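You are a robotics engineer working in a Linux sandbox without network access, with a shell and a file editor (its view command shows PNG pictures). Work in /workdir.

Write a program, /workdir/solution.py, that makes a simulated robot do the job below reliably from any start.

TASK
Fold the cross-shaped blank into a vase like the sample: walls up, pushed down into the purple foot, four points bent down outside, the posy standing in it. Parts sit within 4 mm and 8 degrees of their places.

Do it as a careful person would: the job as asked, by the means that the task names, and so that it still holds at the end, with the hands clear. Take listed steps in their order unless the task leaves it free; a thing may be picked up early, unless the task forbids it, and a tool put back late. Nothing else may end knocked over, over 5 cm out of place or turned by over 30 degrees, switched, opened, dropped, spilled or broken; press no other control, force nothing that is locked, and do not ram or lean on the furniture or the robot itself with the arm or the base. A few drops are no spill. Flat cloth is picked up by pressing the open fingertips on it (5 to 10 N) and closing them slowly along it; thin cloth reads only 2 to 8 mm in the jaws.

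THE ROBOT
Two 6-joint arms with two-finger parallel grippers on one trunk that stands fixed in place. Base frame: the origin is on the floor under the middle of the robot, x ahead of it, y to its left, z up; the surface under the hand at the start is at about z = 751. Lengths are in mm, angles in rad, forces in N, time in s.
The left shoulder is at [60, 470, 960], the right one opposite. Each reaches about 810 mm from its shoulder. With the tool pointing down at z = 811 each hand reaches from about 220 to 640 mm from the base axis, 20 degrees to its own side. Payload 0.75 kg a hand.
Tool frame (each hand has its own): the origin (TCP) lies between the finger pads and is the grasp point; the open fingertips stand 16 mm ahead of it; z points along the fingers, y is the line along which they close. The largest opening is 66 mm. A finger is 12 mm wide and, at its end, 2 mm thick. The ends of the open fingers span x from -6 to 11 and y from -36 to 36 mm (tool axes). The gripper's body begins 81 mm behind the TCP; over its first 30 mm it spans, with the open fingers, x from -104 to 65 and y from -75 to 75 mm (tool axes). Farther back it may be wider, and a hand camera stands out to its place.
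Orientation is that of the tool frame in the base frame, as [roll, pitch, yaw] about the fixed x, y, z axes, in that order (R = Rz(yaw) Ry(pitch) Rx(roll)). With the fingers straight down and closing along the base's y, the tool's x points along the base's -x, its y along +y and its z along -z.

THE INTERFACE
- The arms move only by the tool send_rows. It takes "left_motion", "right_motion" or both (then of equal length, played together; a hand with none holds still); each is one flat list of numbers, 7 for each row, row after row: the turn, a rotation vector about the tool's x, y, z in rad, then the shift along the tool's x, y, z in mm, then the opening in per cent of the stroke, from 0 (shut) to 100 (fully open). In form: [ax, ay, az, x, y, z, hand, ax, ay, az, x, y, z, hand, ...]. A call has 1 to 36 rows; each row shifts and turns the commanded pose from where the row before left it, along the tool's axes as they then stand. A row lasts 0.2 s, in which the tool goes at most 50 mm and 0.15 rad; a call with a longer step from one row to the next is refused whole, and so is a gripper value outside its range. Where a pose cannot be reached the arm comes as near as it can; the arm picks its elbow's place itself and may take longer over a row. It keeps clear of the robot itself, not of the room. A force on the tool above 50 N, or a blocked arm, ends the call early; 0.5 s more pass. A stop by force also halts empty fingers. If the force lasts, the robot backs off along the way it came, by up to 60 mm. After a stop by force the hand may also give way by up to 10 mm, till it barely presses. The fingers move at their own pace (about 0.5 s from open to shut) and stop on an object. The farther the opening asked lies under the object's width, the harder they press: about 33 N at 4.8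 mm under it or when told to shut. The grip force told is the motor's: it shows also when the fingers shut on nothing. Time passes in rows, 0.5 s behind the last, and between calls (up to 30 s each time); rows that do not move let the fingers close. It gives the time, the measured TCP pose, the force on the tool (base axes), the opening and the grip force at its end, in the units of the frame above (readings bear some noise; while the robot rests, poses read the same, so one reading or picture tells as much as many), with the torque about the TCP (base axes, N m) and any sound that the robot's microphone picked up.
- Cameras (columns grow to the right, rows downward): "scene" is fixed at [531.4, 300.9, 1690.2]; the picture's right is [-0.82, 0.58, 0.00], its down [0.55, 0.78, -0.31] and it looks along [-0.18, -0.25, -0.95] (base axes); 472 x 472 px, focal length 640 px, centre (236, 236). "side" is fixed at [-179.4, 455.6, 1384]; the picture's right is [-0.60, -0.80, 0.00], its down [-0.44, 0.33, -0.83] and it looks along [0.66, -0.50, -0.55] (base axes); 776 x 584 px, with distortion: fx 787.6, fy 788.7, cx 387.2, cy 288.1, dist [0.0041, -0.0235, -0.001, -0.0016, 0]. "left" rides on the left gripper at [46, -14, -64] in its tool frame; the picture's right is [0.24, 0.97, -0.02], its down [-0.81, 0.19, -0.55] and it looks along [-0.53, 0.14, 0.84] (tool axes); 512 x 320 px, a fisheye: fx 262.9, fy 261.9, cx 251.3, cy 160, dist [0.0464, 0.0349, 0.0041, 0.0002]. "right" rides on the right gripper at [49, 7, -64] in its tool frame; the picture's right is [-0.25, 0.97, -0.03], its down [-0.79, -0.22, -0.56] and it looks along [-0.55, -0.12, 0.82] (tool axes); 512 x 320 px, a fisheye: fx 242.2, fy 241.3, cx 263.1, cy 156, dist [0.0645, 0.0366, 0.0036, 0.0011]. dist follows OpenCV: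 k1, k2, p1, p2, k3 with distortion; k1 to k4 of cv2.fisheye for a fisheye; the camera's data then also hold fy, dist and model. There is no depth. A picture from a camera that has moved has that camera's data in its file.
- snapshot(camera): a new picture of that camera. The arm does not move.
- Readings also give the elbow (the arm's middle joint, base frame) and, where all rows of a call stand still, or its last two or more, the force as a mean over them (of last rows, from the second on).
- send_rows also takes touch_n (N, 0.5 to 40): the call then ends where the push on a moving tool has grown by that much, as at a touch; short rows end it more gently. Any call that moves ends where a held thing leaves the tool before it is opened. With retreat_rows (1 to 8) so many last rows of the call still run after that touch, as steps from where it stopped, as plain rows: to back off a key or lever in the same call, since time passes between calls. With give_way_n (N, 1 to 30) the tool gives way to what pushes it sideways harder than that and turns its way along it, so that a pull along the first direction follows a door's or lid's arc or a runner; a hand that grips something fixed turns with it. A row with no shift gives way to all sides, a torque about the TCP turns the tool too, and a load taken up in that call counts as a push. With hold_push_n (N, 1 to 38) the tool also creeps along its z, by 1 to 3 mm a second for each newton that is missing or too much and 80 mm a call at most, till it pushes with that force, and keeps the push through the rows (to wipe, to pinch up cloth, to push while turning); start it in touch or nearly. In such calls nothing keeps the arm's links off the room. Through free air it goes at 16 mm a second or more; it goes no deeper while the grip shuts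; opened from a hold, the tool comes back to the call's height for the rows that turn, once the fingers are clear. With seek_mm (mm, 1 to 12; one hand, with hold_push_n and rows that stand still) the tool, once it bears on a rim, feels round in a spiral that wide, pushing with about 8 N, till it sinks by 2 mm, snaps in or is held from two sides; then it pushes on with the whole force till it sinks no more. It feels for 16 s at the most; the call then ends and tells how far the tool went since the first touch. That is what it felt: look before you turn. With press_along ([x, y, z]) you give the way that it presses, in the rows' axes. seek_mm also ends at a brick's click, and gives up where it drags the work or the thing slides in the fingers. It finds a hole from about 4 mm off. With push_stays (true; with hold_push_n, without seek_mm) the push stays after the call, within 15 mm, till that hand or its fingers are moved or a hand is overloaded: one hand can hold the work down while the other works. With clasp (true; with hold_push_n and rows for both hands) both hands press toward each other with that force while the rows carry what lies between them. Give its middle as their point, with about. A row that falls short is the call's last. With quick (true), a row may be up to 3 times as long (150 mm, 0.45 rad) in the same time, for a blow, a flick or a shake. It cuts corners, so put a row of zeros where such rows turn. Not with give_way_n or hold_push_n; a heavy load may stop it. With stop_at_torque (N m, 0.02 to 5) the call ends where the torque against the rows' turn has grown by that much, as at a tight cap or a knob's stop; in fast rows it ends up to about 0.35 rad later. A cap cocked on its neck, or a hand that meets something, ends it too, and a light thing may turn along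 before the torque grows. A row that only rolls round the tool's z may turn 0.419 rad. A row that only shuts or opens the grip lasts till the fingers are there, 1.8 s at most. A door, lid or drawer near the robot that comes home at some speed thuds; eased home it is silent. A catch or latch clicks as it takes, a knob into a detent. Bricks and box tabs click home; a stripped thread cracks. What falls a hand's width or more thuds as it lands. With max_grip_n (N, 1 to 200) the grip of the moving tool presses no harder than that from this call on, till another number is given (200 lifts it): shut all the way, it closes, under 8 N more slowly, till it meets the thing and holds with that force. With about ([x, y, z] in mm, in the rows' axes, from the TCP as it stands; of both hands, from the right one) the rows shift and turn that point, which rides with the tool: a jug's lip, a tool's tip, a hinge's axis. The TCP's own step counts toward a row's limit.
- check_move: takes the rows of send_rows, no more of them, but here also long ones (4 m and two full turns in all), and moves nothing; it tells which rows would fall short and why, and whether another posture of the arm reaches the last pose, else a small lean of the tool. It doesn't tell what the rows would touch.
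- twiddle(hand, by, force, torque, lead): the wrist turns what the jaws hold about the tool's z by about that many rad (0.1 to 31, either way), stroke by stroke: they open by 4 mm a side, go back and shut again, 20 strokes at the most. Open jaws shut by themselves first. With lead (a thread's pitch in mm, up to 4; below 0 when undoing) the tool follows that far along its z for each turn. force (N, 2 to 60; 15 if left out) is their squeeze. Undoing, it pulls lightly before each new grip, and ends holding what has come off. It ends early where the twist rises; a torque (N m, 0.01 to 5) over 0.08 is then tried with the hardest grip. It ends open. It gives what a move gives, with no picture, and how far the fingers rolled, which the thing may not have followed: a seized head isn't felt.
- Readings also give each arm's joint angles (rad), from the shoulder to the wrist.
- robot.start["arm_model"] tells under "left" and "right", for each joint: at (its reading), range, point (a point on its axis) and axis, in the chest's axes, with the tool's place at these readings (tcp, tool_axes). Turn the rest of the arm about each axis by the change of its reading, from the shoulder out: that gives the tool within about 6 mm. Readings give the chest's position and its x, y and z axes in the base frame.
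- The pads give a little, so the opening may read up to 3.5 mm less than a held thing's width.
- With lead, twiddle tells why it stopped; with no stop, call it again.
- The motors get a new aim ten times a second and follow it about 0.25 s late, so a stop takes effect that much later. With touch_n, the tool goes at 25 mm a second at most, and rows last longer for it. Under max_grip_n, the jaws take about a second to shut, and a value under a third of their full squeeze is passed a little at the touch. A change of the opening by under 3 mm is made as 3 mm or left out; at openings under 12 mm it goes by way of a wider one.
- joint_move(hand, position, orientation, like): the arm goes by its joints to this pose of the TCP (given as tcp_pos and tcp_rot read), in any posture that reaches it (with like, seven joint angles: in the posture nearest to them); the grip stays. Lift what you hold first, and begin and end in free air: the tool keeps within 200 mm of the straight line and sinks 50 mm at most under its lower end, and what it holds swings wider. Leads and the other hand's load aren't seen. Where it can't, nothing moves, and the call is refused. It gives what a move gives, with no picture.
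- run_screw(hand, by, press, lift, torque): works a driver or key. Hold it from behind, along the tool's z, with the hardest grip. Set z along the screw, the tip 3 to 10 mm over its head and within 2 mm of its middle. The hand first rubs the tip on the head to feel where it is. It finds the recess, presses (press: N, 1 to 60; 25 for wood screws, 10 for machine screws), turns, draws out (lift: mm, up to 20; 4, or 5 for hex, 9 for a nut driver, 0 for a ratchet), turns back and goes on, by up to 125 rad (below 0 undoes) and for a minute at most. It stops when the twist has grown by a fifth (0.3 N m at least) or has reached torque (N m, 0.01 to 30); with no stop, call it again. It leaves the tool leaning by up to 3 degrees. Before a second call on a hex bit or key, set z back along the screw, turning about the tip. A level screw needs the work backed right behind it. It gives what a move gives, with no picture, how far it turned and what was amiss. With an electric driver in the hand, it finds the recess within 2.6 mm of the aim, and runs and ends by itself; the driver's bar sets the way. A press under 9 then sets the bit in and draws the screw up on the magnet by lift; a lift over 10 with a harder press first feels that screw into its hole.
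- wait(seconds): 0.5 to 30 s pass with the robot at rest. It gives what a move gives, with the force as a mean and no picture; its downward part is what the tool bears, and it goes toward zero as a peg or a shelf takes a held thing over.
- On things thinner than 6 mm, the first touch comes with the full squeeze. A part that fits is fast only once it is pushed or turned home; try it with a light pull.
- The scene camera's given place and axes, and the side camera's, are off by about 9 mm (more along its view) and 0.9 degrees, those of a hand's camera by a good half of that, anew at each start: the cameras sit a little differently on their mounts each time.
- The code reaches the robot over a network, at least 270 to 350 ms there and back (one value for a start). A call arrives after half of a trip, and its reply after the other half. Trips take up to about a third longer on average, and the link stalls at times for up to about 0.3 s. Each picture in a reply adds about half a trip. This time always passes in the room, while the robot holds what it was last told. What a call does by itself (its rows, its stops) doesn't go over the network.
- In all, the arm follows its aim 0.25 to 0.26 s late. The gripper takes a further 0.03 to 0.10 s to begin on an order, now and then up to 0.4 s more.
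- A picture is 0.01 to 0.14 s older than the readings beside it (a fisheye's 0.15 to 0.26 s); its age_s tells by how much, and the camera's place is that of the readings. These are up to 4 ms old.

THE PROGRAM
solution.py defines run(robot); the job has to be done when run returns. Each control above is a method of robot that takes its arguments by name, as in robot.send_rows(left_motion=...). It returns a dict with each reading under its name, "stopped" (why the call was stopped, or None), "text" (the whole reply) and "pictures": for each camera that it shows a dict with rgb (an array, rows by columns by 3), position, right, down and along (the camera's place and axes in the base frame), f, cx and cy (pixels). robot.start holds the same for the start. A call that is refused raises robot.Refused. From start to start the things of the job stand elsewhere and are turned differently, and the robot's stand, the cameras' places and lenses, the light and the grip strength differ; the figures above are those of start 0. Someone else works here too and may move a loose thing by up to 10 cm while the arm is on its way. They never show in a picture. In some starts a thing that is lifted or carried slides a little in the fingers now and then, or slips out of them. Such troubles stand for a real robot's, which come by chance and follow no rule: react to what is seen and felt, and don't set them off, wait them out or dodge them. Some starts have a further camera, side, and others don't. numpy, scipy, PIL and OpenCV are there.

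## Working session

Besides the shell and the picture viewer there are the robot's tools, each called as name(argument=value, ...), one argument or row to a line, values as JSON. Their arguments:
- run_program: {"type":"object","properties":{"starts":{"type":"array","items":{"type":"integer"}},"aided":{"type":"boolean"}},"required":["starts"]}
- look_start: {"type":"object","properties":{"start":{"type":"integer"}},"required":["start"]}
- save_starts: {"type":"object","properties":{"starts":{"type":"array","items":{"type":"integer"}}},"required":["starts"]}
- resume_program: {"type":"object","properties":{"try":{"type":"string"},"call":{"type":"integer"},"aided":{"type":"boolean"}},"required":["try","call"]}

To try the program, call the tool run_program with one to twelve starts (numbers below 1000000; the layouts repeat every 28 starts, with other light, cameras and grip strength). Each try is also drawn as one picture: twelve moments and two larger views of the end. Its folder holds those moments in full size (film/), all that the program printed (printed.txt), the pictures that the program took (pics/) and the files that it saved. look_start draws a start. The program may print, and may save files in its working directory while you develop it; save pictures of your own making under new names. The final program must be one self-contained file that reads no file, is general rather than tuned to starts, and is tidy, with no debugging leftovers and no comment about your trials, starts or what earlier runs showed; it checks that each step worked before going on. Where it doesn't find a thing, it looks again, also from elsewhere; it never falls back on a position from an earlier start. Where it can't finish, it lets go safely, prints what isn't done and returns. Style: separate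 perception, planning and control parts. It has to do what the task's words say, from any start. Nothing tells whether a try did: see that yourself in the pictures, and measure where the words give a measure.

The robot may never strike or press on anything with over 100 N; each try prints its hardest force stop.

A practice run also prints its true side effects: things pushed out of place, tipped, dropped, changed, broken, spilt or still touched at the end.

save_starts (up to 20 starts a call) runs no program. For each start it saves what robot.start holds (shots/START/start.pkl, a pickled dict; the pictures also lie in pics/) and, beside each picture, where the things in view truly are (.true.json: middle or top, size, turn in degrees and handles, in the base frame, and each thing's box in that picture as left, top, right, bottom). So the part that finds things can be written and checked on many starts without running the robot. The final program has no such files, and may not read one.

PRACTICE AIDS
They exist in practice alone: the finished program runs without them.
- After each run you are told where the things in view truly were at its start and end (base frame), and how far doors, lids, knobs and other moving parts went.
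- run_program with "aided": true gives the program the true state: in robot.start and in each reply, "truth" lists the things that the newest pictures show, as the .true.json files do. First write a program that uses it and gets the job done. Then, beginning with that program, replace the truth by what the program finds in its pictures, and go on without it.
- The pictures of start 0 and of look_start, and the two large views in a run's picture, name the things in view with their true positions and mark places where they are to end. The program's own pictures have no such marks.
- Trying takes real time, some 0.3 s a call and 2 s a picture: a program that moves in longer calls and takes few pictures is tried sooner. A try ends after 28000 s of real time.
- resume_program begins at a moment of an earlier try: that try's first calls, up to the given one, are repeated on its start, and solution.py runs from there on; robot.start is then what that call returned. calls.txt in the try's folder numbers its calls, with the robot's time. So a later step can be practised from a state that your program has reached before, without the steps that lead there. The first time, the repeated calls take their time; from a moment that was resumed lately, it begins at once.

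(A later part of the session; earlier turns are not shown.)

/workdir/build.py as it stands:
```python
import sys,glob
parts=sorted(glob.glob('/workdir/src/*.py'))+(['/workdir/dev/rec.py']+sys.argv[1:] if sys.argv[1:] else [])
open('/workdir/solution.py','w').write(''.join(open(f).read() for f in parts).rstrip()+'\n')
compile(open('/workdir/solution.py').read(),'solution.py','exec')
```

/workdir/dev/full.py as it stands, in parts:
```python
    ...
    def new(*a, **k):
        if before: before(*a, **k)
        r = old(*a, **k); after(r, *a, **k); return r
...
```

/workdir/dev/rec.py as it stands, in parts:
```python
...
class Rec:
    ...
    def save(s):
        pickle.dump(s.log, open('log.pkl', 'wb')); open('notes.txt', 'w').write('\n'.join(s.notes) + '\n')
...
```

run_program(
  starts=[1008,2020,3029,4011,5022,6033,7014,8025,9038,10022,11016,12015],
)

```text
start 1008: the program ran to its end; ended at 940 s after 391 calls; force stops 0; side effects: none; picture: runs/036_start1008/film.png
truly, at the start (base frame, mm): purple vase foot middle [425.0, -42.0, 777.0], turned 161.0 degrees; blossom vase blank middle [370.0, 131.0, 790.0], turned 99.0 degrees; paper posy middle [302.0, -39.0, 845.0], turned 68.0 degrees; blossom vase blank back wall middle [307.0, 121.0, 790.0], turned to -0.1 degrees (shut 90.0, open 0.0); blossom vase blank left wall middle [380.0, 69.0, 790.0], turned to -0.2 degrees (shut 90.0, open 0.0); blossom vase blank back point middle [260.0, 114.0, 789.0], turned to -0.0 degrees (shut -122.0, open 0.0); blossom vase blank right wall middle [360.0, 193.0, 789.0], turned to -0.2 degrees (shut 90.0, open 0.0); blossom vase blank front wall middle [432.0, 141.0, 790.0], turned to -0.1 degrees (shut 90.0, open 0.0); blossom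 vase blank left point middle [387.0, 22.0, 789.0], turned to -0.0 degrees (shut -122.0, open 0.0); blossom vase blank right point middle [352.0, 241.0, 789.0], turned to -0.0 degrees (shut -122.0, open 0.0); blossom vase blank front point middle [479.0, 149.0, 790.0], turned to -0.0 degrees (shut -122.0, open 0.0); folding board middle [354.0, -21.0, 770.0], turned -96.0 degrees; sample vase middle [379.0, -271.0, 857.0], turned -96.0 degrees; crumpled green paper ball middle [570.0, 258.0, 764.0], turned -43.0 degrees; red paper vase middle [652.0, 117.0, 774.0], turned -135.0 degrees; lilac blossom paper middle [607.0, -94.0, 753.0], its own corners [[651.0, -23.0, 751.0], [634.0, -172.0, 751.0], [634.0, -172.0, 751.0], [651.0, -23.0, 751.0]], 51% lying open
truly, at the end (base frame, mm): purple vase foot middle [418.0, -76.0, 777.0], turned 177.0 degrees; blossom vase blank middle [418.0, -75.0, 764.0], turned -3.0 degrees; paper posy middle [425.0, -77.0, 850.0], turned 87.0 degrees; sample vase middle [379.0, -272.0, 857.0], turned -97.0 degrees; wooden plaque middle [446.0, -521.0, 753.0], turned -55.0 degrees; eraser middle [532.0, -490.0, 756.0], turned -75.0 degrees; wooden plaque middle [429.0, -704.0, 753.0], turned -107.0 degrees; bone folder middle [519.0, -297.0, 754.0], turned 110.0 degrees; blossom vase blank front point middle [415.0, -115.0, 834.0], turned to -107.4 degrees (shut -122.0, open 0.0)
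truly, parts that move: blossom vase blank back wall turns from 90 (shut) to 0 (open) degrees: -0.1 at the start, -1.6 to 106.8 on the way, 89.6 at the end; blossom vase blank left wall turns from 90 (shut) to 0 (open) degrees: -0.2 at the start, -0.7 to 104.5 on the way, 88.7 at the end; blossom vase blank back point turns from -122 (shut) to 0 (open) degrees: -0 at the start, -178 to -0 on the way, -107.4 at the end; blossom vase blank right wall turns from 90 (shut) to 0 (open) degrees: -0.2 at the start, -0.2 to 106.9 on the way, 88.6 at the end; blossom vase blank front wall turns from 90 (shut) to 0 (open) degrees: -0.1 at the start, -0.2 to 103.4 on the way, 87.7 at the end; blossom vase blank left point turns from -122 (shut) to 0 (open) degrees: -0 at the start, -178 to -0 on the way, -107.5 at the end; blossom vase blank right point turns from -122 (shut) to 0 (open) degrees: -0 at the start, -178 to -0 on the way, -107.4 at the end; blossom vase blank front point turns from -122 (shut) to 0 (open) degrees: -0 at the start, -178 to -0 on the way, -107.4 at the end
The vase is finished.

start 2020: the program ran to its end; ended at 943 s after 379 calls; force stops 0; side effects: none; picture: runs/036_start2020/film.png
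truly, at the start (base frame, mm): purple vase foot middle [468.0, -91.0, 778.0], turned 127.0 degrees; blossom vase blank middle [386.0, 90.0, 790.0], turned 93.0 degrees; paper posy middle [322.0, -152.0, 846.0], turned -130.0 degrees; sample vase middle [409.0, -308.0, 857.0], turned -94.0 degrees; blossom vase blank back wall middle [323.0, 87.0, 790.0], turned to -0.1 degrees (shut 90.0, open 0.0); blossom vase blank left wall middle [390.0, 28.0, 790.0], turned to -0.2 degrees (shut 90.0, open 0.0); blossom vase blank back point middle [275.0, 85.0, 790.0], turned to -0.0 degrees (shut -122.0, open 0.0); blossom vase blank left point middle [392.0, -20.0, 790.0], turned to -0.0 degrees (shut -122.0, open 0.0); blossom vase blank right wall middle [383.0, 153.0, 790.0], turned to -0.2 degrees (shut 90.0, open 0.0); blossom vase blank front wall middle [449.0, 94.0, 790.0], turned to -0.1 degrees (shut 90.0, open 0.0); blossom vase blank right point middle [381.0, 201.0, 790.0], turned to -0.0 degrees (shut -122.0, open 0.0); blossom vase blank front point middle [497.0, 96.0, 790.0], turned to -0.0 degrees (shut -122.0, open 0.0); folding board middle [373.0, -60.0, 771.0], turned -94.0 degrees; crumpled green paper ball middle [554.0, 95.0, 765.0], turned -128.0 degrees; lilac blossom paper middle [635.0, -195.0, 753.0], its own corners [[673.0, -121.0, 752.0], [669.0, -271.0, 752.0], [669.0, -271.0, 752.0], [673.0, -121.0, 752.0]], 51% lying open; red origami paper middle [591.0, 266.0, 752.0], its own corners [[513.0, 338.0, 752.0], [520.0, 188.0, 755.0], [669.0, 195.0, 752.0], [663.0, 345.0, 755.0]], 100% lying open
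truly, at the end (base frame, mm): purple vase foot middle [434.0, -87.0, 778.0], turned 113.0 degrees; blossom vase blank middle [434.0, -87.0, 764.0], turned 23.0 degrees; paper posy middle [431.0, -80.0, 851.0], turned -159.0 degrees; sample vase middle [409.0, -307.0, 857.0], turned -94.0 degrees; wooden plaque middle [495.0, -628.0, 754.0], turned -141.0 degrees; bone folder middle [605.0, -483.0, 755.0], turned -34.0 degrees; green origami paper middle [602.0, 471.0, 752.0], its own corners [[536.0, 554.0, 755.0], [519.0, 405.0, 752.0], [668.0, 388.0, 755.0], [685.0, 537.0, 752.0]], 100% lying open; blossom vase blank front point middle [449.0, -123.0, 835.0], turned to -107.4 degrees (shut -122.0, open 0.0); blossom vase blank left point middle [399.0, -102.0, 835.0], turned to -107.5 degrees (shut -122.0, open 0.0)
truly, parts that move: blossom vase blank back wall turns from 90 (shut) to 0 (open) degrees: -0.1 at the start, -0.6 to 104 on the way, 88.4 at the end; blossom vase blank left wall turns from 90 (shut) to 0 (open) degrees: -0.2 at the start, -0.8 to 107.1 on the way, 89.2 at the end; blossom vase blank back point turns from -122 (shut) to 0 (open) degrees: -0 at the start, -178 to -0 on the way, -107.3 at the end; blossom vase blank left point turns from -122 (shut) to 0 (open) degrees: -0 at the start, -178 to -0 on the way, -107.5 at the end; blossom vase blank right wall turns from 90 (shut) to 0 (open) degrees: -0.2 at the start, -0.9 to 105 on the way, 88.1 at the end; blossom vase blank front wall turns from 90 (shut) to 0 (open) degrees: -0.1 at the start, -0.1 to 106.3 on the way, 88.8 at the end; blossom vase blank right point turns from -122 (shut) to 0 (open) degrees: -0 at the start, -178 to -0 on the way, -107.4 at the end; blossom vase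 blank front point turns from -122 (shut) to 0 (open) degrees: -0 at the start, -178 to -0 on the way, -107.4 at the end
The vase is finished.

start 3029: the program ran to its end; ended at 954 s after 366 calls; force stops 0; side effects: none; picture: runs/036_start3029/film.png
truly, at the start (base frame, mm): purple vase foot middle [467.0, -23.0, 766.0], turned 79.0 degrees; blossom vase blank middle [384.0, 112.0, 779.0], turned -96.0 degrees; paper posy middle [317.0, -177.0, 834.0], turned -1.0 degrees; blossom vase blank right point middle [373.0, 2.0, 778.0], turned to -0.0 degrees (shut -122.0, open 0.0); blossom vase blank front point middle [274.0, 123.0, 778.0], turned to -0.0 degrees (shut -122.0, open 0.0); sample vase middle [409.0, -282.0, 846.0], turned -94.0 degrees; blossom vase blank front wall middle [322.0, 118.0, 779.0], turned to -0.1 degrees (shut 90.0, open 0.0); blossom vase blank right wall middle [378.0, 49.0, 778.0], turned to -0.2 degrees (shut 90.0, open 0.0); folding board middle [374.0, -34.0, 759.0], turned -94.0 degrees; blossom vase blank left wall middle [390.0, 175.0, 778.0], turned to -0.2 degrees (shut 90.0, open 0.0); blossom vase blank back wall middle [447.0, 106.0, 779.0], turned to -0.1 degrees (shut 90.0, open 0.0); blossom vase blank left point middle [395.0, 223.0, 778.0], turned to -0.0 degrees (shut -122.0, open 0.0); blossom vase blank back point middle [495.0, 101.0, 778.0], turned to -0.0 degrees (shut -122.0, open 0.0); lilac blossom paper middle [649.0, -124.0, 742.0], its own corners [[686.0, -49.0, 740.0], [684.0, -199.0, 740.0], [684.0, -199.0, 740.0], [686.0, -49.0, 740.0]], 51% lying open; crumpled green paper ball middle [581.0, 159.0, 752.0], turned -47.0 degrees; bone folder middle [592.0, -375.0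, 743.0], turned 34.0 degrees
truly, at the end (base frame, mm): purple vase foot middle [417.0, -74.0, 766.0], turned 92.0 degrees; blossom vase blank middle [418.0, -73.0, 753.0], turned -178.0 degrees; paper posy middle [417.0, -80.0, 839.0], turned 3.0 degrees; sample vase middle [409.0, -282.0, 846.0], turned -94.0 degrees; wooden plaque middle [502.0, -560.0, 742.0], turned -52.0 degrees; bone folder middle [592.0, -375.0, 743.0], turned 34.0 degrees
truly, parts that move: blossom vase blank right point turns from -122 (shut) to 0 (open) degrees: -0 at the start, -178 to -0 on the way, -107.5 at the end; blossom vase blank front point turns from -122 (shut) to 0 (open) degrees: -0 at the start, -178 to 0.7 on the way, -107.4 at the end; blossom vase blank front wall turns from 90 (shut) to 0 (open) degrees: -0.1 at the start, -0.9 to 101.8 on the way, 89.3 at the end; blossom vase blank right wall turns from 90 (shut) to 0 (open) degrees: -0.2 at the start, -1.6 to 99.9 on the way, 88.1 at the end; blossom vase blank left wall turns from 90 (shut) to 0 (open) degrees: -0.2 at the start, -1.3 to 102 on the way, 89.2 at the end; blossom vase blank back wall turns from 90 (shut) to 0 (open) degrees: -0.1 at the start, -1.3 to 104.5 on the way, 88 at the end; blossom vase blank left point turns from -122 (shut) to 0 (open) degrees: -0 at the start, -178 to -0 on the way, -107.4 at the end; blossom vase blank back point turns from -122 (shut) to 0 (open) degrees: -0 at the start, -178 to -0 on the way, -107.4 at the end
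The vase is finished.

start 4011: the program ran to its end; ended at 861 s after 351 calls; force stops 0; side effects: none; picture: runs/036_start4011/film.png
truly, at the start (base frame, mm): purple vase foot middle [408.0, -130.0, 778.0], turned -58.0 degrees; blossom vase blank middle [366.0, 89.0, 790.0], turned -112.0 degrees; paper posy middle [280.0, -266.0, 846.0], turned -86.0 degrees; blossom vase blank right wall middle [343.0, 30.0, 790.0], turned to -0.2 degrees (shut 90.0, open 0.0); blossom vase blank right point middle [325.0, -14.0, 790.0], turned to -0.0 degrees (shut -122.0, open 0.0); blossom vase blank back wall middle [425.0, 66.0, 790.0], turned to -0.1 degrees (shut 90.0, open 0.0); blossom vase blank front wall middle [308.0, 112.0, 790.0], turned to -0.1 degrees (shut 90.0, open 0.0); blossom vase blank back point middle [469.0, 48.0, 790.0], turned to -0.0 degrees (shut -122.0, open 0.0); sample vase middle [387.0, -311.0, 857.0], turned -95.0 degrees; folding board middle [355.0, -63.0, 771.0], turned -95.0 degrees; blossom vase blank left wall middle [389.0, 148.0, 790.0], turned to -0.2 degrees (shut 90.0, open 0.0); blossom vase blank front point middle [263.0, 130.0, 790.0], turned to -0.0 degrees (shut -122.0, open 0.0); blossom vase blank left point middle [407.0, 192.0, 790.0], turned to -0.0 degrees (shut -122.0, open 0.0); bone folder middle [573.0, -401.0, 755.0], turned -50.0 degrees; crumpled green paper ball middle [568.0, 113.0, 764.0], turned -112.0 degrees; cotton swab middle [648.0, -18.0, 789.0], turned -100.0 degrees
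truly, at the end (base frame, mm): purple vase foot middle [404.0, -130.0, 778.0], turned -60.0 degrees; blossom vase blank middle [404.0, -130.0, 764.0], turned 30.0 degrees; paper posy middle [398.0, -135.0, 851.0], turned -59.0 degrees; sample vase middle [386.0, -312.0, 857.0], turned -95.0 degrees; wooden plaque middle [476.0, -545.0, 754.0], turned -130.0 degrees; blossom vase blank left point middle [371.0, -149.0, 835.0], turned to -107.5 degrees (shut -122.0, open 0.0); blossom vase blank front point middle [424.0, -163.0, 835.0], turned to -107.4 degrees (shut -122.0, open 0.0); wooden plaque middle [412.0, -688.0, 754.0], turned -127.0 degrees; blossom vase blank left wall middle [381.0, -143.0, 801.0], turned to 89.0 degrees (shut 90.0, open 0.0); bone folder middle [573.0, -401.0, 755.0], turned -50.0 degrees; blossom vase blank front wall middle [418.0, -153.0, 801.0], turned to 88.8 degrees (shut 90.0, open 0.0)
truly, parts that move: blossom vase blank right wall turns from 90 (shut) to 0 (open) degrees: -0.2 at the start, -0.7 to 100.5 on the way, 88.2 at the end; blossom vase blank right point turns from -122 (shut) to 0 (open) degrees: -0 at the start, -178 to -0 on the way, -107.5 at the end; blossom vase blank back wall turns from 90 (shut) to 0 (open) degrees: -0.1 at the start, -0.7 to 101.3 on the way, 88.5 at the end; blossom vase blank front wall turns from 90 (shut) to 0 (open) degrees: -0.1 at the start, -0.1 to 101.5 on the way, 88.8 at the end; blossom vase blank back point turns from -122 (shut) to 0 (open) degrees: -0 at the start, -178 to -0 on the way, -107.4 at the end; blossom vase blank left wall turns from 90 (shut) to 0 (open) degrees: -0.2 at the start, -1.1 to 103.6 on the way, 89 at the end; blossom vase blank front point turns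 from -122 (shut) to 0 (open) degrees: -0 at the start, -178 to -0 on the way, -107.4 at the end; blossom vase blank left point turns from -122 (shut) to 0 (open) degrees: -0 at the start, -178 to -0 on the way, -107.5 at the end
The vase is finished.

start 5022: the program ran to its end; ended at 865 s after 336 calls; force stops 0; side effects: none; picture: runs/036_start5022/film.png
truly, at the start (base frame, mm): purple vase foot middle [424.0, -162.0, 774.0], turned 30.0 degrees; blossom vase blank middle [373.0, 22.0, 786.0], turned -73.0 degrees; paper posy middle [298.0, -202.0, 842.0], turned -12.0 degrees; blossom vase blank front wall middle [312.0, 4.0, 786.0], turned to -0.1 degrees (shut 90.0, open 0.0); blossom vase blank right wall middle [391.0, -38.0, 786.0], turned to -0.1 degrees (shut 90.0, open 0.0); blossom vase blank left wall middle [354.0, 83.0, 786.0], turned to -0.2 degrees (shut 90.0, open 0.0); blossom vase blank back wall middle [433.0, 41.0, 786.0], turned to -0.1 degrees (shut 90.0, open 0.0); blossom vase blank front point middle [266.0, -10.0, 786.0], turned to -0.0 degrees (shut -122.0, open 0.0); blossom vase blank right point middle [405.0, -84.0, 786.0], turned to -0.0 degrees (shut -122.0, open 0.0); blossom vase blank left point middle [340.0, 129.0, 786.0], turned to -0.0 degrees (shut -122.0, open 0.0); blossom vase blank back point middle [479.0, 55.0, 786.0], turned to -0.0 degrees (shut -122.0, open 0.0); folding board middle [365.0, -130.0, 767.0], turned -94.0 degrees; sample vase middle [400.0, -377.0, 853.0], turned -94.0 degrees; crumpled green paper ball middle [554.0, 162.0, 760.0], turned -100.0 degrees; cotton swab middle [679.0, -63.0, 788.0], turned -46.0 degrees; cotton swab middle [679.0, -51.0, 784.0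], turned -163.0 degrees
truly, at the end (base frame, mm): purple vase foot middle [419.0, -156.0, 774.0], turned 29.0 degrees; blossom vase blank middle [419.0, -155.0, 760.0], turned -151.0 degrees; paper posy middle [423.0, -160.0, 847.0], turned 35.0 degrees; sample vase middle [400.0, -377.0, 853.0], turned -94.0 degrees; blossom vase blank right point middle [385.0, -174.0, 831.0], turned to -107.6 degrees (shut -122.0, open 0.0); wooden plaque middle [486.0, -592.0, 750.0], turned -74.0 degrees; blossom vase blank back point middle [438.0, -190.0, 831.0], turned to -107.3 degrees (shut -122.0, open 0.0); blossom vase blank right wall middle [396.0, -168.0, 797.0], turned to 88.7 degrees (shut 90.0, open 0.0); blossom vase blank back wall middle [432.0, -179.0, 797.0], turned to 87.9 degrees (shut 90.0, open 0.0); bone folder middle [585.0, -446.0, 750.0], turned -9.0 degrees; blossom vase blank front point middle [401.0, -122.0, 831.0], turned to -107.4 degrees (shut -122.0, open 0.0); wooden plaque middle [431.0, -739.0, 750.0], turned -97.0 degrees; blossom vase blank left point middle [453.0, -136.0, 831.0], turned to -107.4 degrees (shut -122.0, open 0.0)
truly, parts that move: blossom vase blank front wall turns from 90 (shut) to 0 (open) degrees: -0.1 at the start, -0.5 to 104.8 on the way, 89.3 at the end; blossom vase blank right wall turns from 90 (shut) to 0 (open) degrees: -0.1 at the start, -0.9 to 107.3 on the way, 88.7 at the end; blossom vase blank left wall turns from 90 (shut) to 0 (open) degrees: -0.2 at the start, -0.2 to 107.1 on the way, 88.6 at the end; blossom vase blank back wall turns from 90 (shut) to 0 (open) degrees: -0.1 at the start, -0.3 to 107.3 on the way, 87.9 at the end; blossom vase blank front point turns from -122 (shut) to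 0 (open) degrees: -0 at the start, -178 to -0 on the way, -107.4 at the end; blossom vase blank right point turns from -122 (shut) to 0 (open) degrees: -0 at the start, -178 to -0 on the way, -107.6 at the end; blossom vase blank left point turns from -122 (shut) to 0 (open) degrees: -0 at the start, -178 to -0 on the way, -107.4 at the end; blossom vase blank back point turns from -122 (shut) to 0 (open) degrees: -0 at the start, -178 to -0 on the way, -107.3 at the end
The vase is finished.

start 6033: the program ran to its end; ended at 900 s after 350 calls; force stops 0; side effects: none; picture: runs/036_start6033/film.png
truly, at the start (base frame, mm): purple vase foot middle [442.0, -109.0, 782.0], turned 119.0 degrees; blossom vase blank middle [351.0, 134.0, 794.0], turned 75.0 degrees; paper posy middle [310.0, -167.0, 849.0], turned -104.0 degrees; blossom vase blank left wall middle [334.0, 73.0, 794.0], turned to -0.1 degrees (shut 90.0, open 0.0); blossom vase blank left point middle [322.0, 27.0, 794.0], turned to -0.0 degrees (shut -122.0, open 0.0); blossom vase blank front wall middle [412.0, 117.0, 794.0], turned to -0.1 degrees (shut 90.0, open 0.0); blossom vase blank back wall middle [290.0, 151.0, 794.0], turned to -0.1 degrees (shut 90.0, open 0.0); blossom vase blank front point middle [458.0, 104.0, 794.0], turned to -0.0 degrees (shut -122.0, open 0.0); blossom vase blank right wall middle [368.0, 195.0, 794.0], turned to -0.2 degrees (shut 90.0, open 0.0); folding board middle [347.0, -21.0, 774.0], turned -91.0 degrees; blossom vase blank back point middle [244.0, 164.0, 794.0], turned to -0.0 degrees (shut -122.0, open 0.0); sample vase middle [396.0, -267.0, 861.0], turned -91.0 degrees; blossom vase blank right point middle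 [381.0, 241.0, 794.0], turned to -0.0 degrees (shut -122.0, open 0.0); cotton swab middle [609.0, 26.0, 797.0], turned -65.0 degrees; cotton swab middle [609.0, 31.0, 793.0], turned -91.0 degrees; cotton swab middle [613.0, 38.0, 793.0], turned 178.0 degrees
truly, at the end (base frame, mm): purple vase foot middle [307.0, 13.0, 782.0], turned 105.0 degrees; blossom vase blank middle [306.0, 13.0, 768.0], turned -165.0 degrees; paper posy middle [302.0, 11.0, 854.0], turned -83.0 degrees; sample vase middle [396.0, -267.0, 861.0], turned -91.0 degrees; wooden plaque middle [484.0, -532.0, 757.0], turned -29.0 degrees; bone folder middle [547.0, -331.0, 759.0], turned 41.0 degrees; red origami paper middle [561.0, 364.0, 756.0], its own corners [[482.0, 435.0, 755.0], [490.0, 285.0, 759.0], [639.0, 292.0, 755.0], [632.0, 442.0, 759.0]], 100% lying open; crumpled green paper ball middle [508.0, 256.0, 769.0], turned -132.0 degrees; green origami paper middle [570.0, 569.0, 756.0], its own corners [[504.0, 651.0, 759.0], [488.0, 502.0, 755.0], [636.0, 486.0, 759.0], [653.0, 635.0, 755.0]], 100% lying open; eraser middle [590.0, -506.0, 761.0], turned -48.0 degrees; wooden plaque middle [485.0, -710.0, 757.0], turned -85.0 degrees
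truly, parts that move: blossom vase blank left wall turns from 90 (shut) to 0 (open) degrees: -0.1 at the start, -0.6 to 105.4 on the way, 87.4 at the end; blossom vase blank left point turns from -122 (shut) to 0 (open) degrees: -0 at the start, -178 to 0.3 on the way, -107.5 at the end; blossom vase blank front wall turns from 90 (shut) to 0 (open) degrees: -0.1 at the start, -0.2 to 105.4 on the way, 90 at the end; blossom vase blank back wall turns from 90 (shut) to 0 (open) degrees: -0.1 at the start, -0.5 to 103.7 on the way, 87.3 at the end; blossom vase blank front point turns from -122 (shut) to 0 (open) degrees: -0 at the start, -178 to -0 on the way, -107.3 at the end; blossom vase blank right wall turns from 90 (shut) to 0 (open) degrees: -0.2 at the start, -0.5 to 104.9 on the way, 89.9 at the end; blossom vase blank back point turns from -122 (shut) to 0 (open) degrees: -0 at the start, -178 to -0 on the way, -107.4 at the end; blossom vase blank right point turns from -122 (shut) to 0 (open) degrees: -0 at the start, -178 to -0 on the way, -107.4 at the end
The vase is finished.

start 7014: the program ran to its end; ended at 929 s after 365 calls; force stops 0; side effects: none; picture: runs/036_start7014/film.png
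truly, at the start (base frame, mm): purple vase foot middle [437.0, -58.0, 769.0], turned 11.0 degrees; blossom vase blank middle [361.0, 149.0, 781.0], turned -83.0 degrees; paper posy middle [332.0, -140.0, 836.0], turned -138.0 degrees; blossom vase blank front wall middle [298.0, 142.0, 781.0], turned to -0.1 degrees (shut 90.0, open 0.0); blossom vase blank right wall middle [368.0, 86.0, 781.0], turned to -0.2 degrees (shut 90.0, open 0.0); blossom vase blank front point middle [250.0, 136.0, 781.0], turned to -0.0 degrees (shut -122.0, open 0.0); blossom vase blank left wall middle [353.0, 212.0, 781.0], turned to -0.2 degrees (shut 90.0, open 0.0); blossom vase blank back wall middle [423.0, 156.0, 781.0], turned to -0.1 degrees (shut 90.0, open 0.0); blossom vase blank right point middle [374.0, 39.0, 780.0], turned to -0.0 degrees (shut -122.0, open 0.0); blossom vase blank left point middle [348.0, 259.0, 781.0], turned to -0.0 degrees (shut -122.0, open 0.0); sample vase middle [411.0, -244.0, 848.0], turned -91.0 degrees; blossom vase blank back point middle [471.0, 162.0, 781.0], turned to -0.0 degrees (shut -122.0, open 0.0); folding board middle [362.0, 2.0, 761.0], turned -91.0 degrees; cotton swab middle [619.0, 123.0, 783.0], turned -114.0 degrees; cotton swab middle [625.0, 121.0, 783.0], turned -173.0 degrees; cotton swab middle [624.0, 116.0, 782.0], turned -126.0 degrees
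truly, at the end (base frame, mm): purple vase foot middle [398.0, -60.0, 769.0], turned 5.0 degrees; blossom vase blank middle [398.0, -61.0, 755.0], turned 5.0 degrees; paper posy middle [397.0, -55.0, 841.0], turned -178.0 degrees; sample vase middle [411.0, -244.0, 848.0], turned -91.0 degrees; wooden plaque middle [516.0, -429.0, 744.0], turned -69.0 degrees; wooden plaque middle [483.0, -600.0, 744.0], turned -106.0 degrees; bone folder middle [555.0, -298.0, 745.0], turned 22.0 degrees
truly, parts that move: blossom vase blank front wall turns from 90 (shut) to 0 (open) degrees: -0.1 at the start, -0.2 to 106.2 on the way, 89.2 at the end; blossom vase blank right wall turns from 90 (shut) to 0 (open) degrees: -0.2 at the start, -0.7 to 102.9 on the way, 88.5 at the end; blossom vase blank front point turns from -122 (shut) to 0 (open) degrees: -0 at the start, -178 to -0 on the way, -107.4 at the end; blossom vase blank left wall turns from 90 (shut) to 0 (open) degrees: -0.2 at the start, -0.9 to 105.1 on the way, 88.8 at the end; blossom vase blank back wall turns from 90 (shut) to 0 (open) degrees: -0.1 at the start, -1.6 to 103.4 on the way, 88 at the end; blossom vase blank right point turns from -122 (shut) to 0 (open) degrees: -0 at the start, -178 to -0 on the way, -107.4 at the end; blossom vase blank left point turns from -122 (shut) to 0 (open) degrees: -0 at the start, -178 to -0 on the way, -107.5 at the end; blossom vase blank back point turns from -122 (shut) to 0 (open) degrees: -0 at the start, -178 to -0 on the way, -107.3 at the end
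The vase is finished.

start 8025: the program ran to its end; ended at 988 s after 382 calls; force stops 0; side effects: none; picture: runs/036_start8025/film.png
truly, at the start (base frame, mm): purple vase foot middle [460.0, -121.0, 782.0], turned 33.0 degrees; blossom vase blank middle [388.0, 140.0, 794.0], turned 105.0 degrees; paper posy middle [303.0, -178.0, 850.0], turned -158.0 degrees; blossom vase blank back wall middle [327.0, 123.0, 794.0], turned to -0.1 degrees (shut 90.0, open 0.0); blossom vase blank left wall middle [405.0, 80.0, 794.0], turned to -0.2 degrees (shut 90.0, open 0.0); blossom vase blank back point middle [281.0, 111.0, 794.0], turned to -0.0 degrees (shut -122.0, open 0.0); blossom vase blank left point middle [418.0, 33.0, 794.0], turned to -0.0 degrees (shut -122.0, open 0.0); blossom vase blank right wall middle [371.0, 201.0, 794.0], turned to -0.2 degrees (shut 90.0, open 0.0); blossom vase blank front wall middle [449.0, 157.0, 794.0], turned to -0.1 degrees (shut 90.0, open 0.0); blossom vase blank right point middle [358.0, 247.0, 794.0], turned to -0.0 degrees (shut -122.0, open 0.0); folding board middle [371.0, -8.0, 775.0], turned -95.0 degrees; sample vase middle [404.0, -257.0, 861.0], turned -95.0 degrees; blossom vase blank front point middle [495.0, 170.0, 794.0], turned to -0.0 degrees (shut -122.0, open 0.0); bone folder middle [591.0, -290.0, 758.0], turned -9.0 degrees; cotton swab middle [649.0, 165.0, 790.0], turned -85.0 degrees; red paper vase middle [645.0, 169.0, 776.0], turned -36.0 degrees
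truly, at the end (base frame, mm): purple vase foot middle [329.0, -7.0, 782.0], turned 17.0 degrees; blossom vase blank middle [329.0, -7.0, 768.0], turned 17.0 degrees; paper posy middle [326.0, -1.0, 855.0], turned -156.0 degrees; sample vase middle [404.0, -257.0, 861.0], turned -95.0 degrees; wooden plaque middle [496.0, -516.0, 758.0], turned -85.0 degrees; crumpled green paper ball middle [538.0, 334.0, 769.0], turned -97.0 degrees; wooden plaque middle [491.0, -647.0, 758.0], turned -81.0 degrees; red origami paper middle [598.0, 437.0, 756.0], its own corners [[521.0, 510.0, 756.0], [525.0, 360.0, 759.0], [675.0, 364.0, 756.0], [671.0, 514.0, 759.0]], 100% lying open
truly, parts that move: blossom vase blank back wall turns from 90 (shut) to 0 (open) degrees: -0.1 at the start, -0.5 to 103.2 on the way, 89.5 at the end; blossom vase blank left wall turns from 90 (shut) to 0 (open) degrees: -0.2 at the start, -0.8 to 103.4 on the way, 89.3 at the end; blossom vase blank back point turns from -122 (shut) to 0 (open) degrees: -0 at the start, -178 to -0 on the way, -107.4 at the end; blossom vase blank left point turns from -122 (shut) to 0 (open) degrees: -0 at the start, -178 to -0 on the way, -107.5 at the end; blossom vase blank right wall turns from 90 (shut) to 0 (open) degrees: -0.2 at the start, -0.2 to 105 on the way, 88 at the end; blossom vase blank front wall turns from 90 (shut) to 0 (open) degrees: -0.1 at the start, -0.2 to 103.3 on the way, 87.8 at the end; blossom vase blank right point turns from -122 (shut) to 0 (open) degrees: -0 at the start, -178 to -0 on the way, -107.4 at the end; blossom vase blank front point turns from -122 (shut) to 0 (open) degrees: -0 at the start, -178 to -0 on the way, -107.4 at the end
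The vase is finished.

start 9038: the program ran to its end; ended at 1027 s after 428 calls; force stops 0; side effects: none; picture: runs/036_start9038/film.png
truly, at the start (base frame, mm): purple vase foot middle [424.0, -72.0, 783.0], turned -177.0 degrees; blossom vase blank middle [394.0, 211.0, 795.0], turned 78.0 degrees; paper posy middle [398.0, -202.0, 851.0], turned 17.0 degrees; blossom vase blank left point middle [372.0, 103.0, 795.0], turned to -0.0 degrees (shut -122.0, open 0.0); blossom vase blank left wall middle [381.0, 150.0, 795.0], turned to -0.1 degrees (shut 90.0, open 0.0); blossom vase blank back wall middle [332.0, 224.0, 795.0], turned to -0.1 degrees (shut 90.0, open 0.0); sample vase middle [502.0, -176.0, 862.0], turned -81.0 degrees; blossom vase blank back point middle [285.0, 234.0, 795.0], turned to -0.0 degrees (shut -122.0, open 0.0); folding board middle [414.0, 58.0, 776.0], turned -81.0 degrees; blossom vase blank front wall middle [456.0, 199.0, 795.0], turned to -0.1 degrees (shut 90.0, open 0.0); blossom vase blank right wall middle [407.0, 273.0, 795.0], turned to -0.2 degrees (shut 90.0, open 0.0); blossom vase blank front point middle [503.0, 189.0, 795.0], turned to -0.0 degrees (shut -122.0, open 0.0); blossom vase blank right point middle [417.0, 320.0, 795.0], turned to -0.0 degrees (shut -122.0, open 0.0); crumpled green paper ball middle [541.0, 275.0, 770.0], turned -69.0 degrees; wooden plaque middle [622.0, -366.0, 759.0], turned -28.0 degrees; bone folder middle [715.0, -256.0, 760.0], turned 33.0 degrees
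truly, at the end (base frame, mm): purple vase foot middle [355.0, 70.0, 783.0], turned 170.0 degrees; paper posy middle [363.0, 70.0, 856.0], turned 81.0 degrees; red origami paper middle [580.0, 494.0, 757.0], its own corners [[492.0, 553.0, 757.0], [521.0, 406.0, 760.0], [668.0, 434.0, 757.0], [640.0, 581.0, 760.0]], 100% lying open; blossom vase blank front point middle [361.0, 108.0, 841.0], turned to -107.4 degrees (shut -122.0, open 0.0); crumpled green paper ball middle [541.0, 275.0, 770.0], turned -69.0 degrees
truly, parts that move: blossom vase blank left point turns from -122 (shut) to 0 (open) degrees: -0 at the start, -178 to -0 on the way, -107.5 at the end; blossom vase blank left wall turns from 90 (shut) to 0 (open) degrees: -0.1 at the start, -0.7 to 102.9 on the way, 87.8 at the end; blossom vase blank back wall turns from 90 (shut) to 0 (open) degrees: -0.1 at the start, -0.1 to 103.5 on the way, 88 at the end; blossom vase blank back point turns from -122 (shut) to 0 (open) degrees: -0 at the start, -178 to -0 on the way, -107.4 at the end; blossom vase blank front wall turns from 90 (shut) to 0 (open) degrees: -0.1 at the start, -0.4 to 103.5 on the way, 89.2 at the end; blossom vase blank right wall turns from 90 (shut) to 0 (open) degrees: -0.2 at the start, -0.7 to 103 on the way, 89.5 at the end; blossom vase blank front point turns from -122 (shut) to 0 (open) degrees: -0 at the start, -178 to -0 on the way, -107.4 at the end; blossom vase blank right point turns from -122 (shut) to 0 (open) degrees: -0 at the start, -178 to -0 on the way, -107.5 at the end
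The vase is finished.

start 10022: the program ran to its end; ended at 915 s after 343 calls; force stops 0; side effects: none; picture: runs/036_start10022/film.png
truly, at the start (base frame, mm): purple vase foot middle [435.0, -39.0, 782.0], turned 176.0 degrees; blossom vase blank middle [361.0, 165.0, 794.0], turned 96.0 degrees; paper posy middle [335.0, -152.0, 849.0], turned 8.0 degrees; sample vase middle [430.0, -228.0, 861.0], turned -88.0 degrees; blossom vase blank left wall middle [367.0, 102.0, 794.0], turned to -0.2 degrees (shut 90.0, open 0.0); blossom vase blank back wall middle [298.0, 158.0, 794.0], turned to -0.1 degrees (shut 90.0, open 0.0); blossom vase blank left point middle [373.0, 54.0, 794.0], turned to -0.0 degrees (shut -122.0, open 0.0); blossom vase blank back point middle [250.0, 153.0, 794.0], turned to -0.0 degrees (shut -122.0, open 0.0); blossom vase blank front wall middle [423.0, 171.0, 794.0], turned to -0.1 degrees (shut 90.0, open 0.0); blossom vase blank right wall middle [354.0, 227.0, 794.0], turned to -0.2 degrees (shut 90.0, open 0.0); blossom vase blank front point middle [471.0, 177.0, 794.0], turned to -0.0 degrees (shut -122.0, open 0.0); folding board middle [369.0, 15.0, 774.0], turned -88.0 degrees; blossom vase blank right point middle [349.0, 275.0, 794.0], turned to -0.0 degrees (shut -122.0, open 0.0); bone folder middle [558.0, -338.0, 759.0], turned -153.0 degrees; lilac blossom paper middle [633.0, -86.0, 757.0], its own corners [[668.0, -10.0, 756.0], [670.0, -160.0, 756.0], [670.0, -160.0, 756.0], [667.0, -10.0, 756.0]], 51% lying open; crumpled green paper ball middle [546.0, 235.0, 769.0], turned -132.0 degrees
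truly, at the end (base frame, mm): purple vase foot middle [313.0, -4.0, 782.0], turned 161.0 degrees; paper posy middle [310.0, -10.0, 855.0], turned -19.0 degrees; wooden plaque middle [509.0, -487.0, 757.0], turned -77.0 degrees; sample vase middle [430.0, -228.0, 861.0], turned -88.0 degrees; red origami paper middle [569.0, 373.0, 756.0], its own corners [[487.0, 441.0, 756.0], [501.0, 292.0, 759.0], [650.0, 305.0, 756.0], [636.0, 454.0, 759.0]], 100% lying open; bone folder middle [558.0, -338.0, 759.0], turned -153.0 degrees; wooden plaque middle [514.0, -692.0, 757.0], turned -102.0 degrees
truly, parts that move: blossom vase blank left wall turns from 90 (shut) to 0 (open) degrees: -0.2 at the start, -0.8 to 105.9 on the way, 88.2 at the end; blossom vase blank back wall turns from 90 (shut) to 0 (open) degrees: -0.1 at the start, -0.8 to 101.3 on the way, 88.8 at the end; blossom vase blank left point turns from -122 (shut) to 0 (open) degrees: -0 at the start, -178 to -0 on the way, -107.5 at the end; blossom vase blank back point turns from -122 (shut) to 0 (open) degrees: -0 at the start, -178 to -0 on the way, -107.4 at the end; blossom vase blank front wall turns from 90 (shut) to 0 (open) degrees: -0.1 at the start, -0.1 to 104.6 on the way, 88.4 at the end; blossom vase blank right wall turns from 90 (shut) to 0 (open) degrees: -0.2 at the start, -0.8 to 104.6 on the way, 89.1 at the end; blossom vase blank front point turns from -122 (shut) to 0 (open) degrees: -0 at the start, -178 to -0 on the way, -107.4 at the end; blossom vase blank right point turns from -122 (shut) to 0 (open) degrees: -0 at the start, -178 to -0 on the way, -107.4 at the end
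The vase is finished.

start 11016: the program ran to its end; ended at 955 s after 375 calls; force stops 0; side effects: none; picture: runs/036_start11016/film.png
truly, at the start (base frame, mm): purple vase foot middle [463.0, -40.0, 770.0], turned -156.0 degrees; blossom vase blank middle [336.0, 124.0, 783.0], turned 104.0 degrees; paper posy middle [303.0, -183.0, 839.0], turned 178.0 degrees; sample vase middle [425.0, -265.0, 850.0], turned -85.0 degrees; blossom vase blank back wall middle [275.0, 108.0, 783.0], turned to -0.1 degrees (shut 90.0, open 0.0); blossom vase blank back point middle [229.0, 97.0, 783.0], turned to -0.0 degrees (shut -122.0, open 0.0); blossom vase blank left point middle [364.0, 16.0, 783.0], turned to -0.0 degrees (shut -122.0, open 0.0); folding board middle [353.0, -25.0, 764.0], turned -85.0 degrees; blossom vase blank left wall middle [352.0, 63.0, 783.0], turned to -0.2 degrees (shut 90.0, open 0.0); blossom vase blank right wall middle [321.0, 185.0, 783.0], turned to -0.2 degrees (shut 90.0, open 0.0); blossom vase blank right point middle [309.0, 231.0, 783.0], turned to -0.0 degrees (shut -122.0, open 0.0); blossom vase blank front wall middle [398.0, 139.0, 783.0], turned to -0.1 degrees (shut 90.0, open 0.0); blossom vase blank front point middle [444.0, 151.0, 783.0], turned to -0.0 degrees (shut -122.0, open 0.0); lilac blossom paper middle [638.0, -42.0, 746.0], its own corners [[667.0, 36.0, 745.0], [681.0, -114.0, 745.0], [681.0, -114.0, 745.0], [667.0, 36.0, 745.0]], 51% lying open; bone folder middle [567.0, -394.0, 748.0], turned 140.0 degrees; cotton swab middle [605.0, 157.0, 784.0], turned -94.0 degrees
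truly, at the end (base frame, mm): purple vase foot middle [383.0, -34.0, 771.0], turned -173.0 degrees; blossom vase blank middle [383.0, -34.0, 757.0], turned -173.0 degrees; paper posy middle [381.0, -29.0, 844.0], turned -162.0 degrees; sample vase middle [425.0, -265.0, 850.0], turned -85.0 degrees; red origami paper middle [541.0, 411.0, 745.0], its own corners [[454.0, 473.0, 745.0], [479.0, 325.0, 748.0], [627.0, 349.0, 745.0], [602.0, 497.0, 748.0]], 100% lying open; wooden plaque middle [560.0, -485.0, 747.0], turned -26.0 degrees; green origami paper middle [527.0, 615.0, 745.0], its own corners [[452.0, 690.0, 748.0], [452.0, 540.0, 745.0], [602.0, 541.0, 749.0], [601.0, 691.0, 745.0]], 100% lying open; bone folder middle [567.0, -394.0, 748.0], turned 140.0 degrees; crumpled green paper ball middle [536.0, 298.0, 758.0], turned -85.0 degrees
truly, parts that move: blossom vase blank back wall turns from 90 (shut) to 0 (open) degrees: -0.1 at the start, -0.5 to 106.6 on the way, 88.1 at the end; blossom vase blank back point turns from -122 (shut) to 0 (open) degrees: -0 at the start, -178 to -0 on the way, -107.4 at the end; blossom vase blank left point turns from -122 (shut) to 0 (open) degrees: -0 at the start, -178 to -0 on the way, -107.4 at the end; blossom vase blank left wall turns from 90 (shut) to 0 (open) degrees: -0.2 at the start, -1.5 to 105 on the way, 88.8 at the end; blossom vase blank right wall turns from 90 (shut) to 0 (open) degrees: -0.2 at the start, -0.2 to 108.3 on the way, 88.4 at the end; blossom vase blank right point turns from -122 (shut) to 0 (open) degrees: -0 at the start, -178 to -0 on the way, -107.5 at the end; blossom vase blank front wall turns from 90 (shut) to 0 (open) degrees: -0.1 at the start, -1.6 to 105.8 on the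 way, 89.2 at the end; blossom vase blank front point turns from -122 (shut) to 0 (open) degrees: -0 at the start, -178 to -0 on the way, -107.4 at the end
Setback: the sample was not found.
The vase is finished.

start 12015: the program ran to its end; ended at 953 s after 385 calls; force stops 0; side effects: none; picture: runs/036_start12015/film.png
truly, at the start (base frame, mm): purple vase foot middle [432.0, -56.0, 767.0], turned -73.0 degrees; blossom vase blank middle [366.0, 97.0, 779.0], turned -101.0 degrees; paper posy middle [321.0, -115.0, 834.0], turned -176.0 degrees; blossom vase blank front wall middle [304.0, 109.0, 779.0], turned to -0.1 degrees (shut 90.0, open 0.0); blossom vase blank left wall middle [378.0, 158.0, 779.0], turned to -0.2 degrees (shut 90.0, open 0.0); blossom vase blank front point middle [257.0, 118.0, 779.0], turned to -0.0 degrees (shut -122.0, open 0.0); blossom vase blank right wall middle [354.0, 35.0, 779.0], turned to -0.2 degrees (shut 90.0, open 0.0); blossom vase blank back wall middle [428.0, 85.0, 779.0], turned to -0.1 degrees (shut 90.0, open 0.0); blossom vase blank left point middle [387.0, 206.0, 778.0], turned to -0.0 degrees (shut -122.0, open 0.0); sample vase middle [396.0, -300.0, 846.0], turned -93.0 degrees; blossom vase blank right point middle [345.0, -12.0, 778.0], turned to -0.0 degrees (shut -122.0, open 0.0); blossom vase blank back point middle [475.0, 75.0, 779.0], turned to -0.0 degrees (shut -122.0, open 0.0); folding board middle [356.0, -53.0, 759.0], turned -93.0 degrees; crumpled green paper ball middle [542.0, 159.0, 754.0], turned -103.0 degrees; bone folder middle [555.0, -367.0, 743.0], turned -24.0 degrees; lilac blossom paper middle [631.0, -124.0, 742.0], its own corners [[671.0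, -51.0, 740.0], [662.0, -201.0, 740.0], [662.0, -201.0, 741.0], [671.0, -51.0, 741.0]], 51% lying open
truly, at the end (base frame, mm): 
truly, parts that move: blossom vase blank front wall turns from 90 (shut) to 0 (open) degrees: -0.1 at the start, -0.4 to 107.4 on the way, 88.6 at the end; blossom vase blank left wall turns from 90 (shut) to 0 (open) degrees: -0.2 at the start, -1.1 to 105.2 on the way, 88.3 at the end; blossom vase blank front point turns from -122 (shut) to 0 (open) degrees: -0 at the start, -178 to -0 on the way, -107.4 at the end; blossom vase blank right wall turns from 90 (shut) to 0 (open) degrees: -0.2 at the start, -1.5 to 104.8 on the way, 89 at the end; blossom vase blank back wall turns from 90 (shut) to 0 (open) degrees: -0.1 at the start, -0.4 to 106.9 on the way, 88.7 at the end; blossom vase blank left point turns from -122 (shut) to 0 (open) degrees: -0 at the start, -178 to -0 on the way, -107.5 at the end; blossom vase blank right point turns from -122 (shut) to 0 (open) degrees: -0 at the start, -178 to -0 on the way, -107.5 at the end; blossom vase blank back point turns from -122 (shut) to 0 (open) degrees: -0 at the start, -178 to -0 on the way, -107.4 at the end
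The vase is finished.
```

```bash
cd /workdir && ls runs/036_start12015 runs/036_start12015/film; ls runs/036_start12015/pics | tail -8; cat mkres.py; cat > v1.py <<'E'
import glob,sys
from PIL import Image
rows=[]
for s in sys.argv[2:]:
    P=sorted(glob.glob(f'runs/{sys.argv[1]}_start{s}/pics/*.png'))
    hand=[p for p in P if 'left' in p or 'right' in p][-2:]
    rows.append([Image.open(p).convert('RGB') for p in hand])
S=Image.new('RGB',(1024,320*len(rows)))
for i,r in enumerate(rows):
    for j,im in enumerate(r): S.paste(im,(512*j,320*i))
S.save('v/end.png')
E
python v1.py 036 12015 9038 10022
```

```text
runs/036_start12015:
calls.txt
film
film.png
pics
printed.txt
solution.py

runs/036_start12015/film:
00_0s.png
01_53s.png
02_142s.png
03_203s.png
04_281s.png
05_380s.png
06_506s.png
07_585s.png
08_674s.png
09_755s.png
10_874s.png
11_953s.png
413_right.json
413_right.png
415_right.json
415_right.png
416_scene.json
416_scene.png
417_side.json
417_side.png
"""python mkres.py RUN CALL experiment.py : builds solution.py for resume_program; experiment defines trial(W,R)"""
from lib import *
import subprocess
d,p=load(sys.argv[1]);call=int(sys.argv[2]);txt=open(p+'/notes.txt').read();C=eval(re.findall(r'CAL (.*)',txt)[-1]);st=d[0][2]
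cmd={s:read_pose(st,s) for s in SIDES};op={s:66 for s in SIDES}
for n,k,r in d[1:call+1]:
    for s in SIDES:
        if s+'_motion' in k:
            for row in np.reshape(k[s+'_motion'],(-1,7)): cmd[s]=compose(cmd[s],(row[3:6],turn(row[:3])));op[s]=float(row[6]*.66)
            if r['stopped'] or 'out of reach' in r['text']: cmd[s]=read_pose(r,s)
F=[f for f in pickle.load(open(p+'/fits.pkl','rb')) if max(f[2])<=call][-1];S={k:[np.array(x).tolist() for x in v] if k!='stand' else v.tolist() for k,v in F[0].items()}
L=lambda P:[np.array(x).tolist() for x in P]
data=dict(C=C,cmd={s:L(cmd[s]) for s in SIDES},op=op,S=S,mount={s:L(compose(invert(read_pose(st,s)),told_pose(st['pictures'][s]))) for s in SIDES})
open('/tmp/res.py','w').write('DATA='+repr(data)+'''
def job_run(R):
    R.start = dict(R.wait(seconds=0.5)); R.start['pictures'] = {'side': 1} if 'side' in DATA['C'] else {}
    W = Worker(R); A = lambda P: tuple(np.array(x) for x in P)
    for s, a in W.rig.arms.items():
        a.command = A(DATA['cmd'][s]); a.opening = DATA['op'][s]; a.camera.told_mount = A(DATA['mount'][s])
        a.camera.joint_error.value[:], a.camera.error.value[:] = DATA['C'][s]
    for c in W.rig.cameras: c.error.value[:] = DATA['C'][c.name]
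    R.note('CAL', DATA['C'])
    S = W.scene = Scene(Board(), Card()); S.stand = np.array(DATA['S']['stand']); W.calibrated = True
    for t in (S.board, S.card, S.foot, S.posy, S.sample): t.restore(DATA['S'][t.NAME])
    trial(W, R)
def tru(R, n='blank'):
    t = R.truth[NAMES[n]]; return np.array(t['centre']), t['yaw'], t['tilt']
def hinges(R, k='wall'): return [round(R.truth[f'blossom vase blank {w} {k}']['now']) for w in ('right', 'back', 'left', 'front')]
''')
subprocess.run(['python','build.py','dev/full.py','/tmp/res.py',sys.argv[3]])
```

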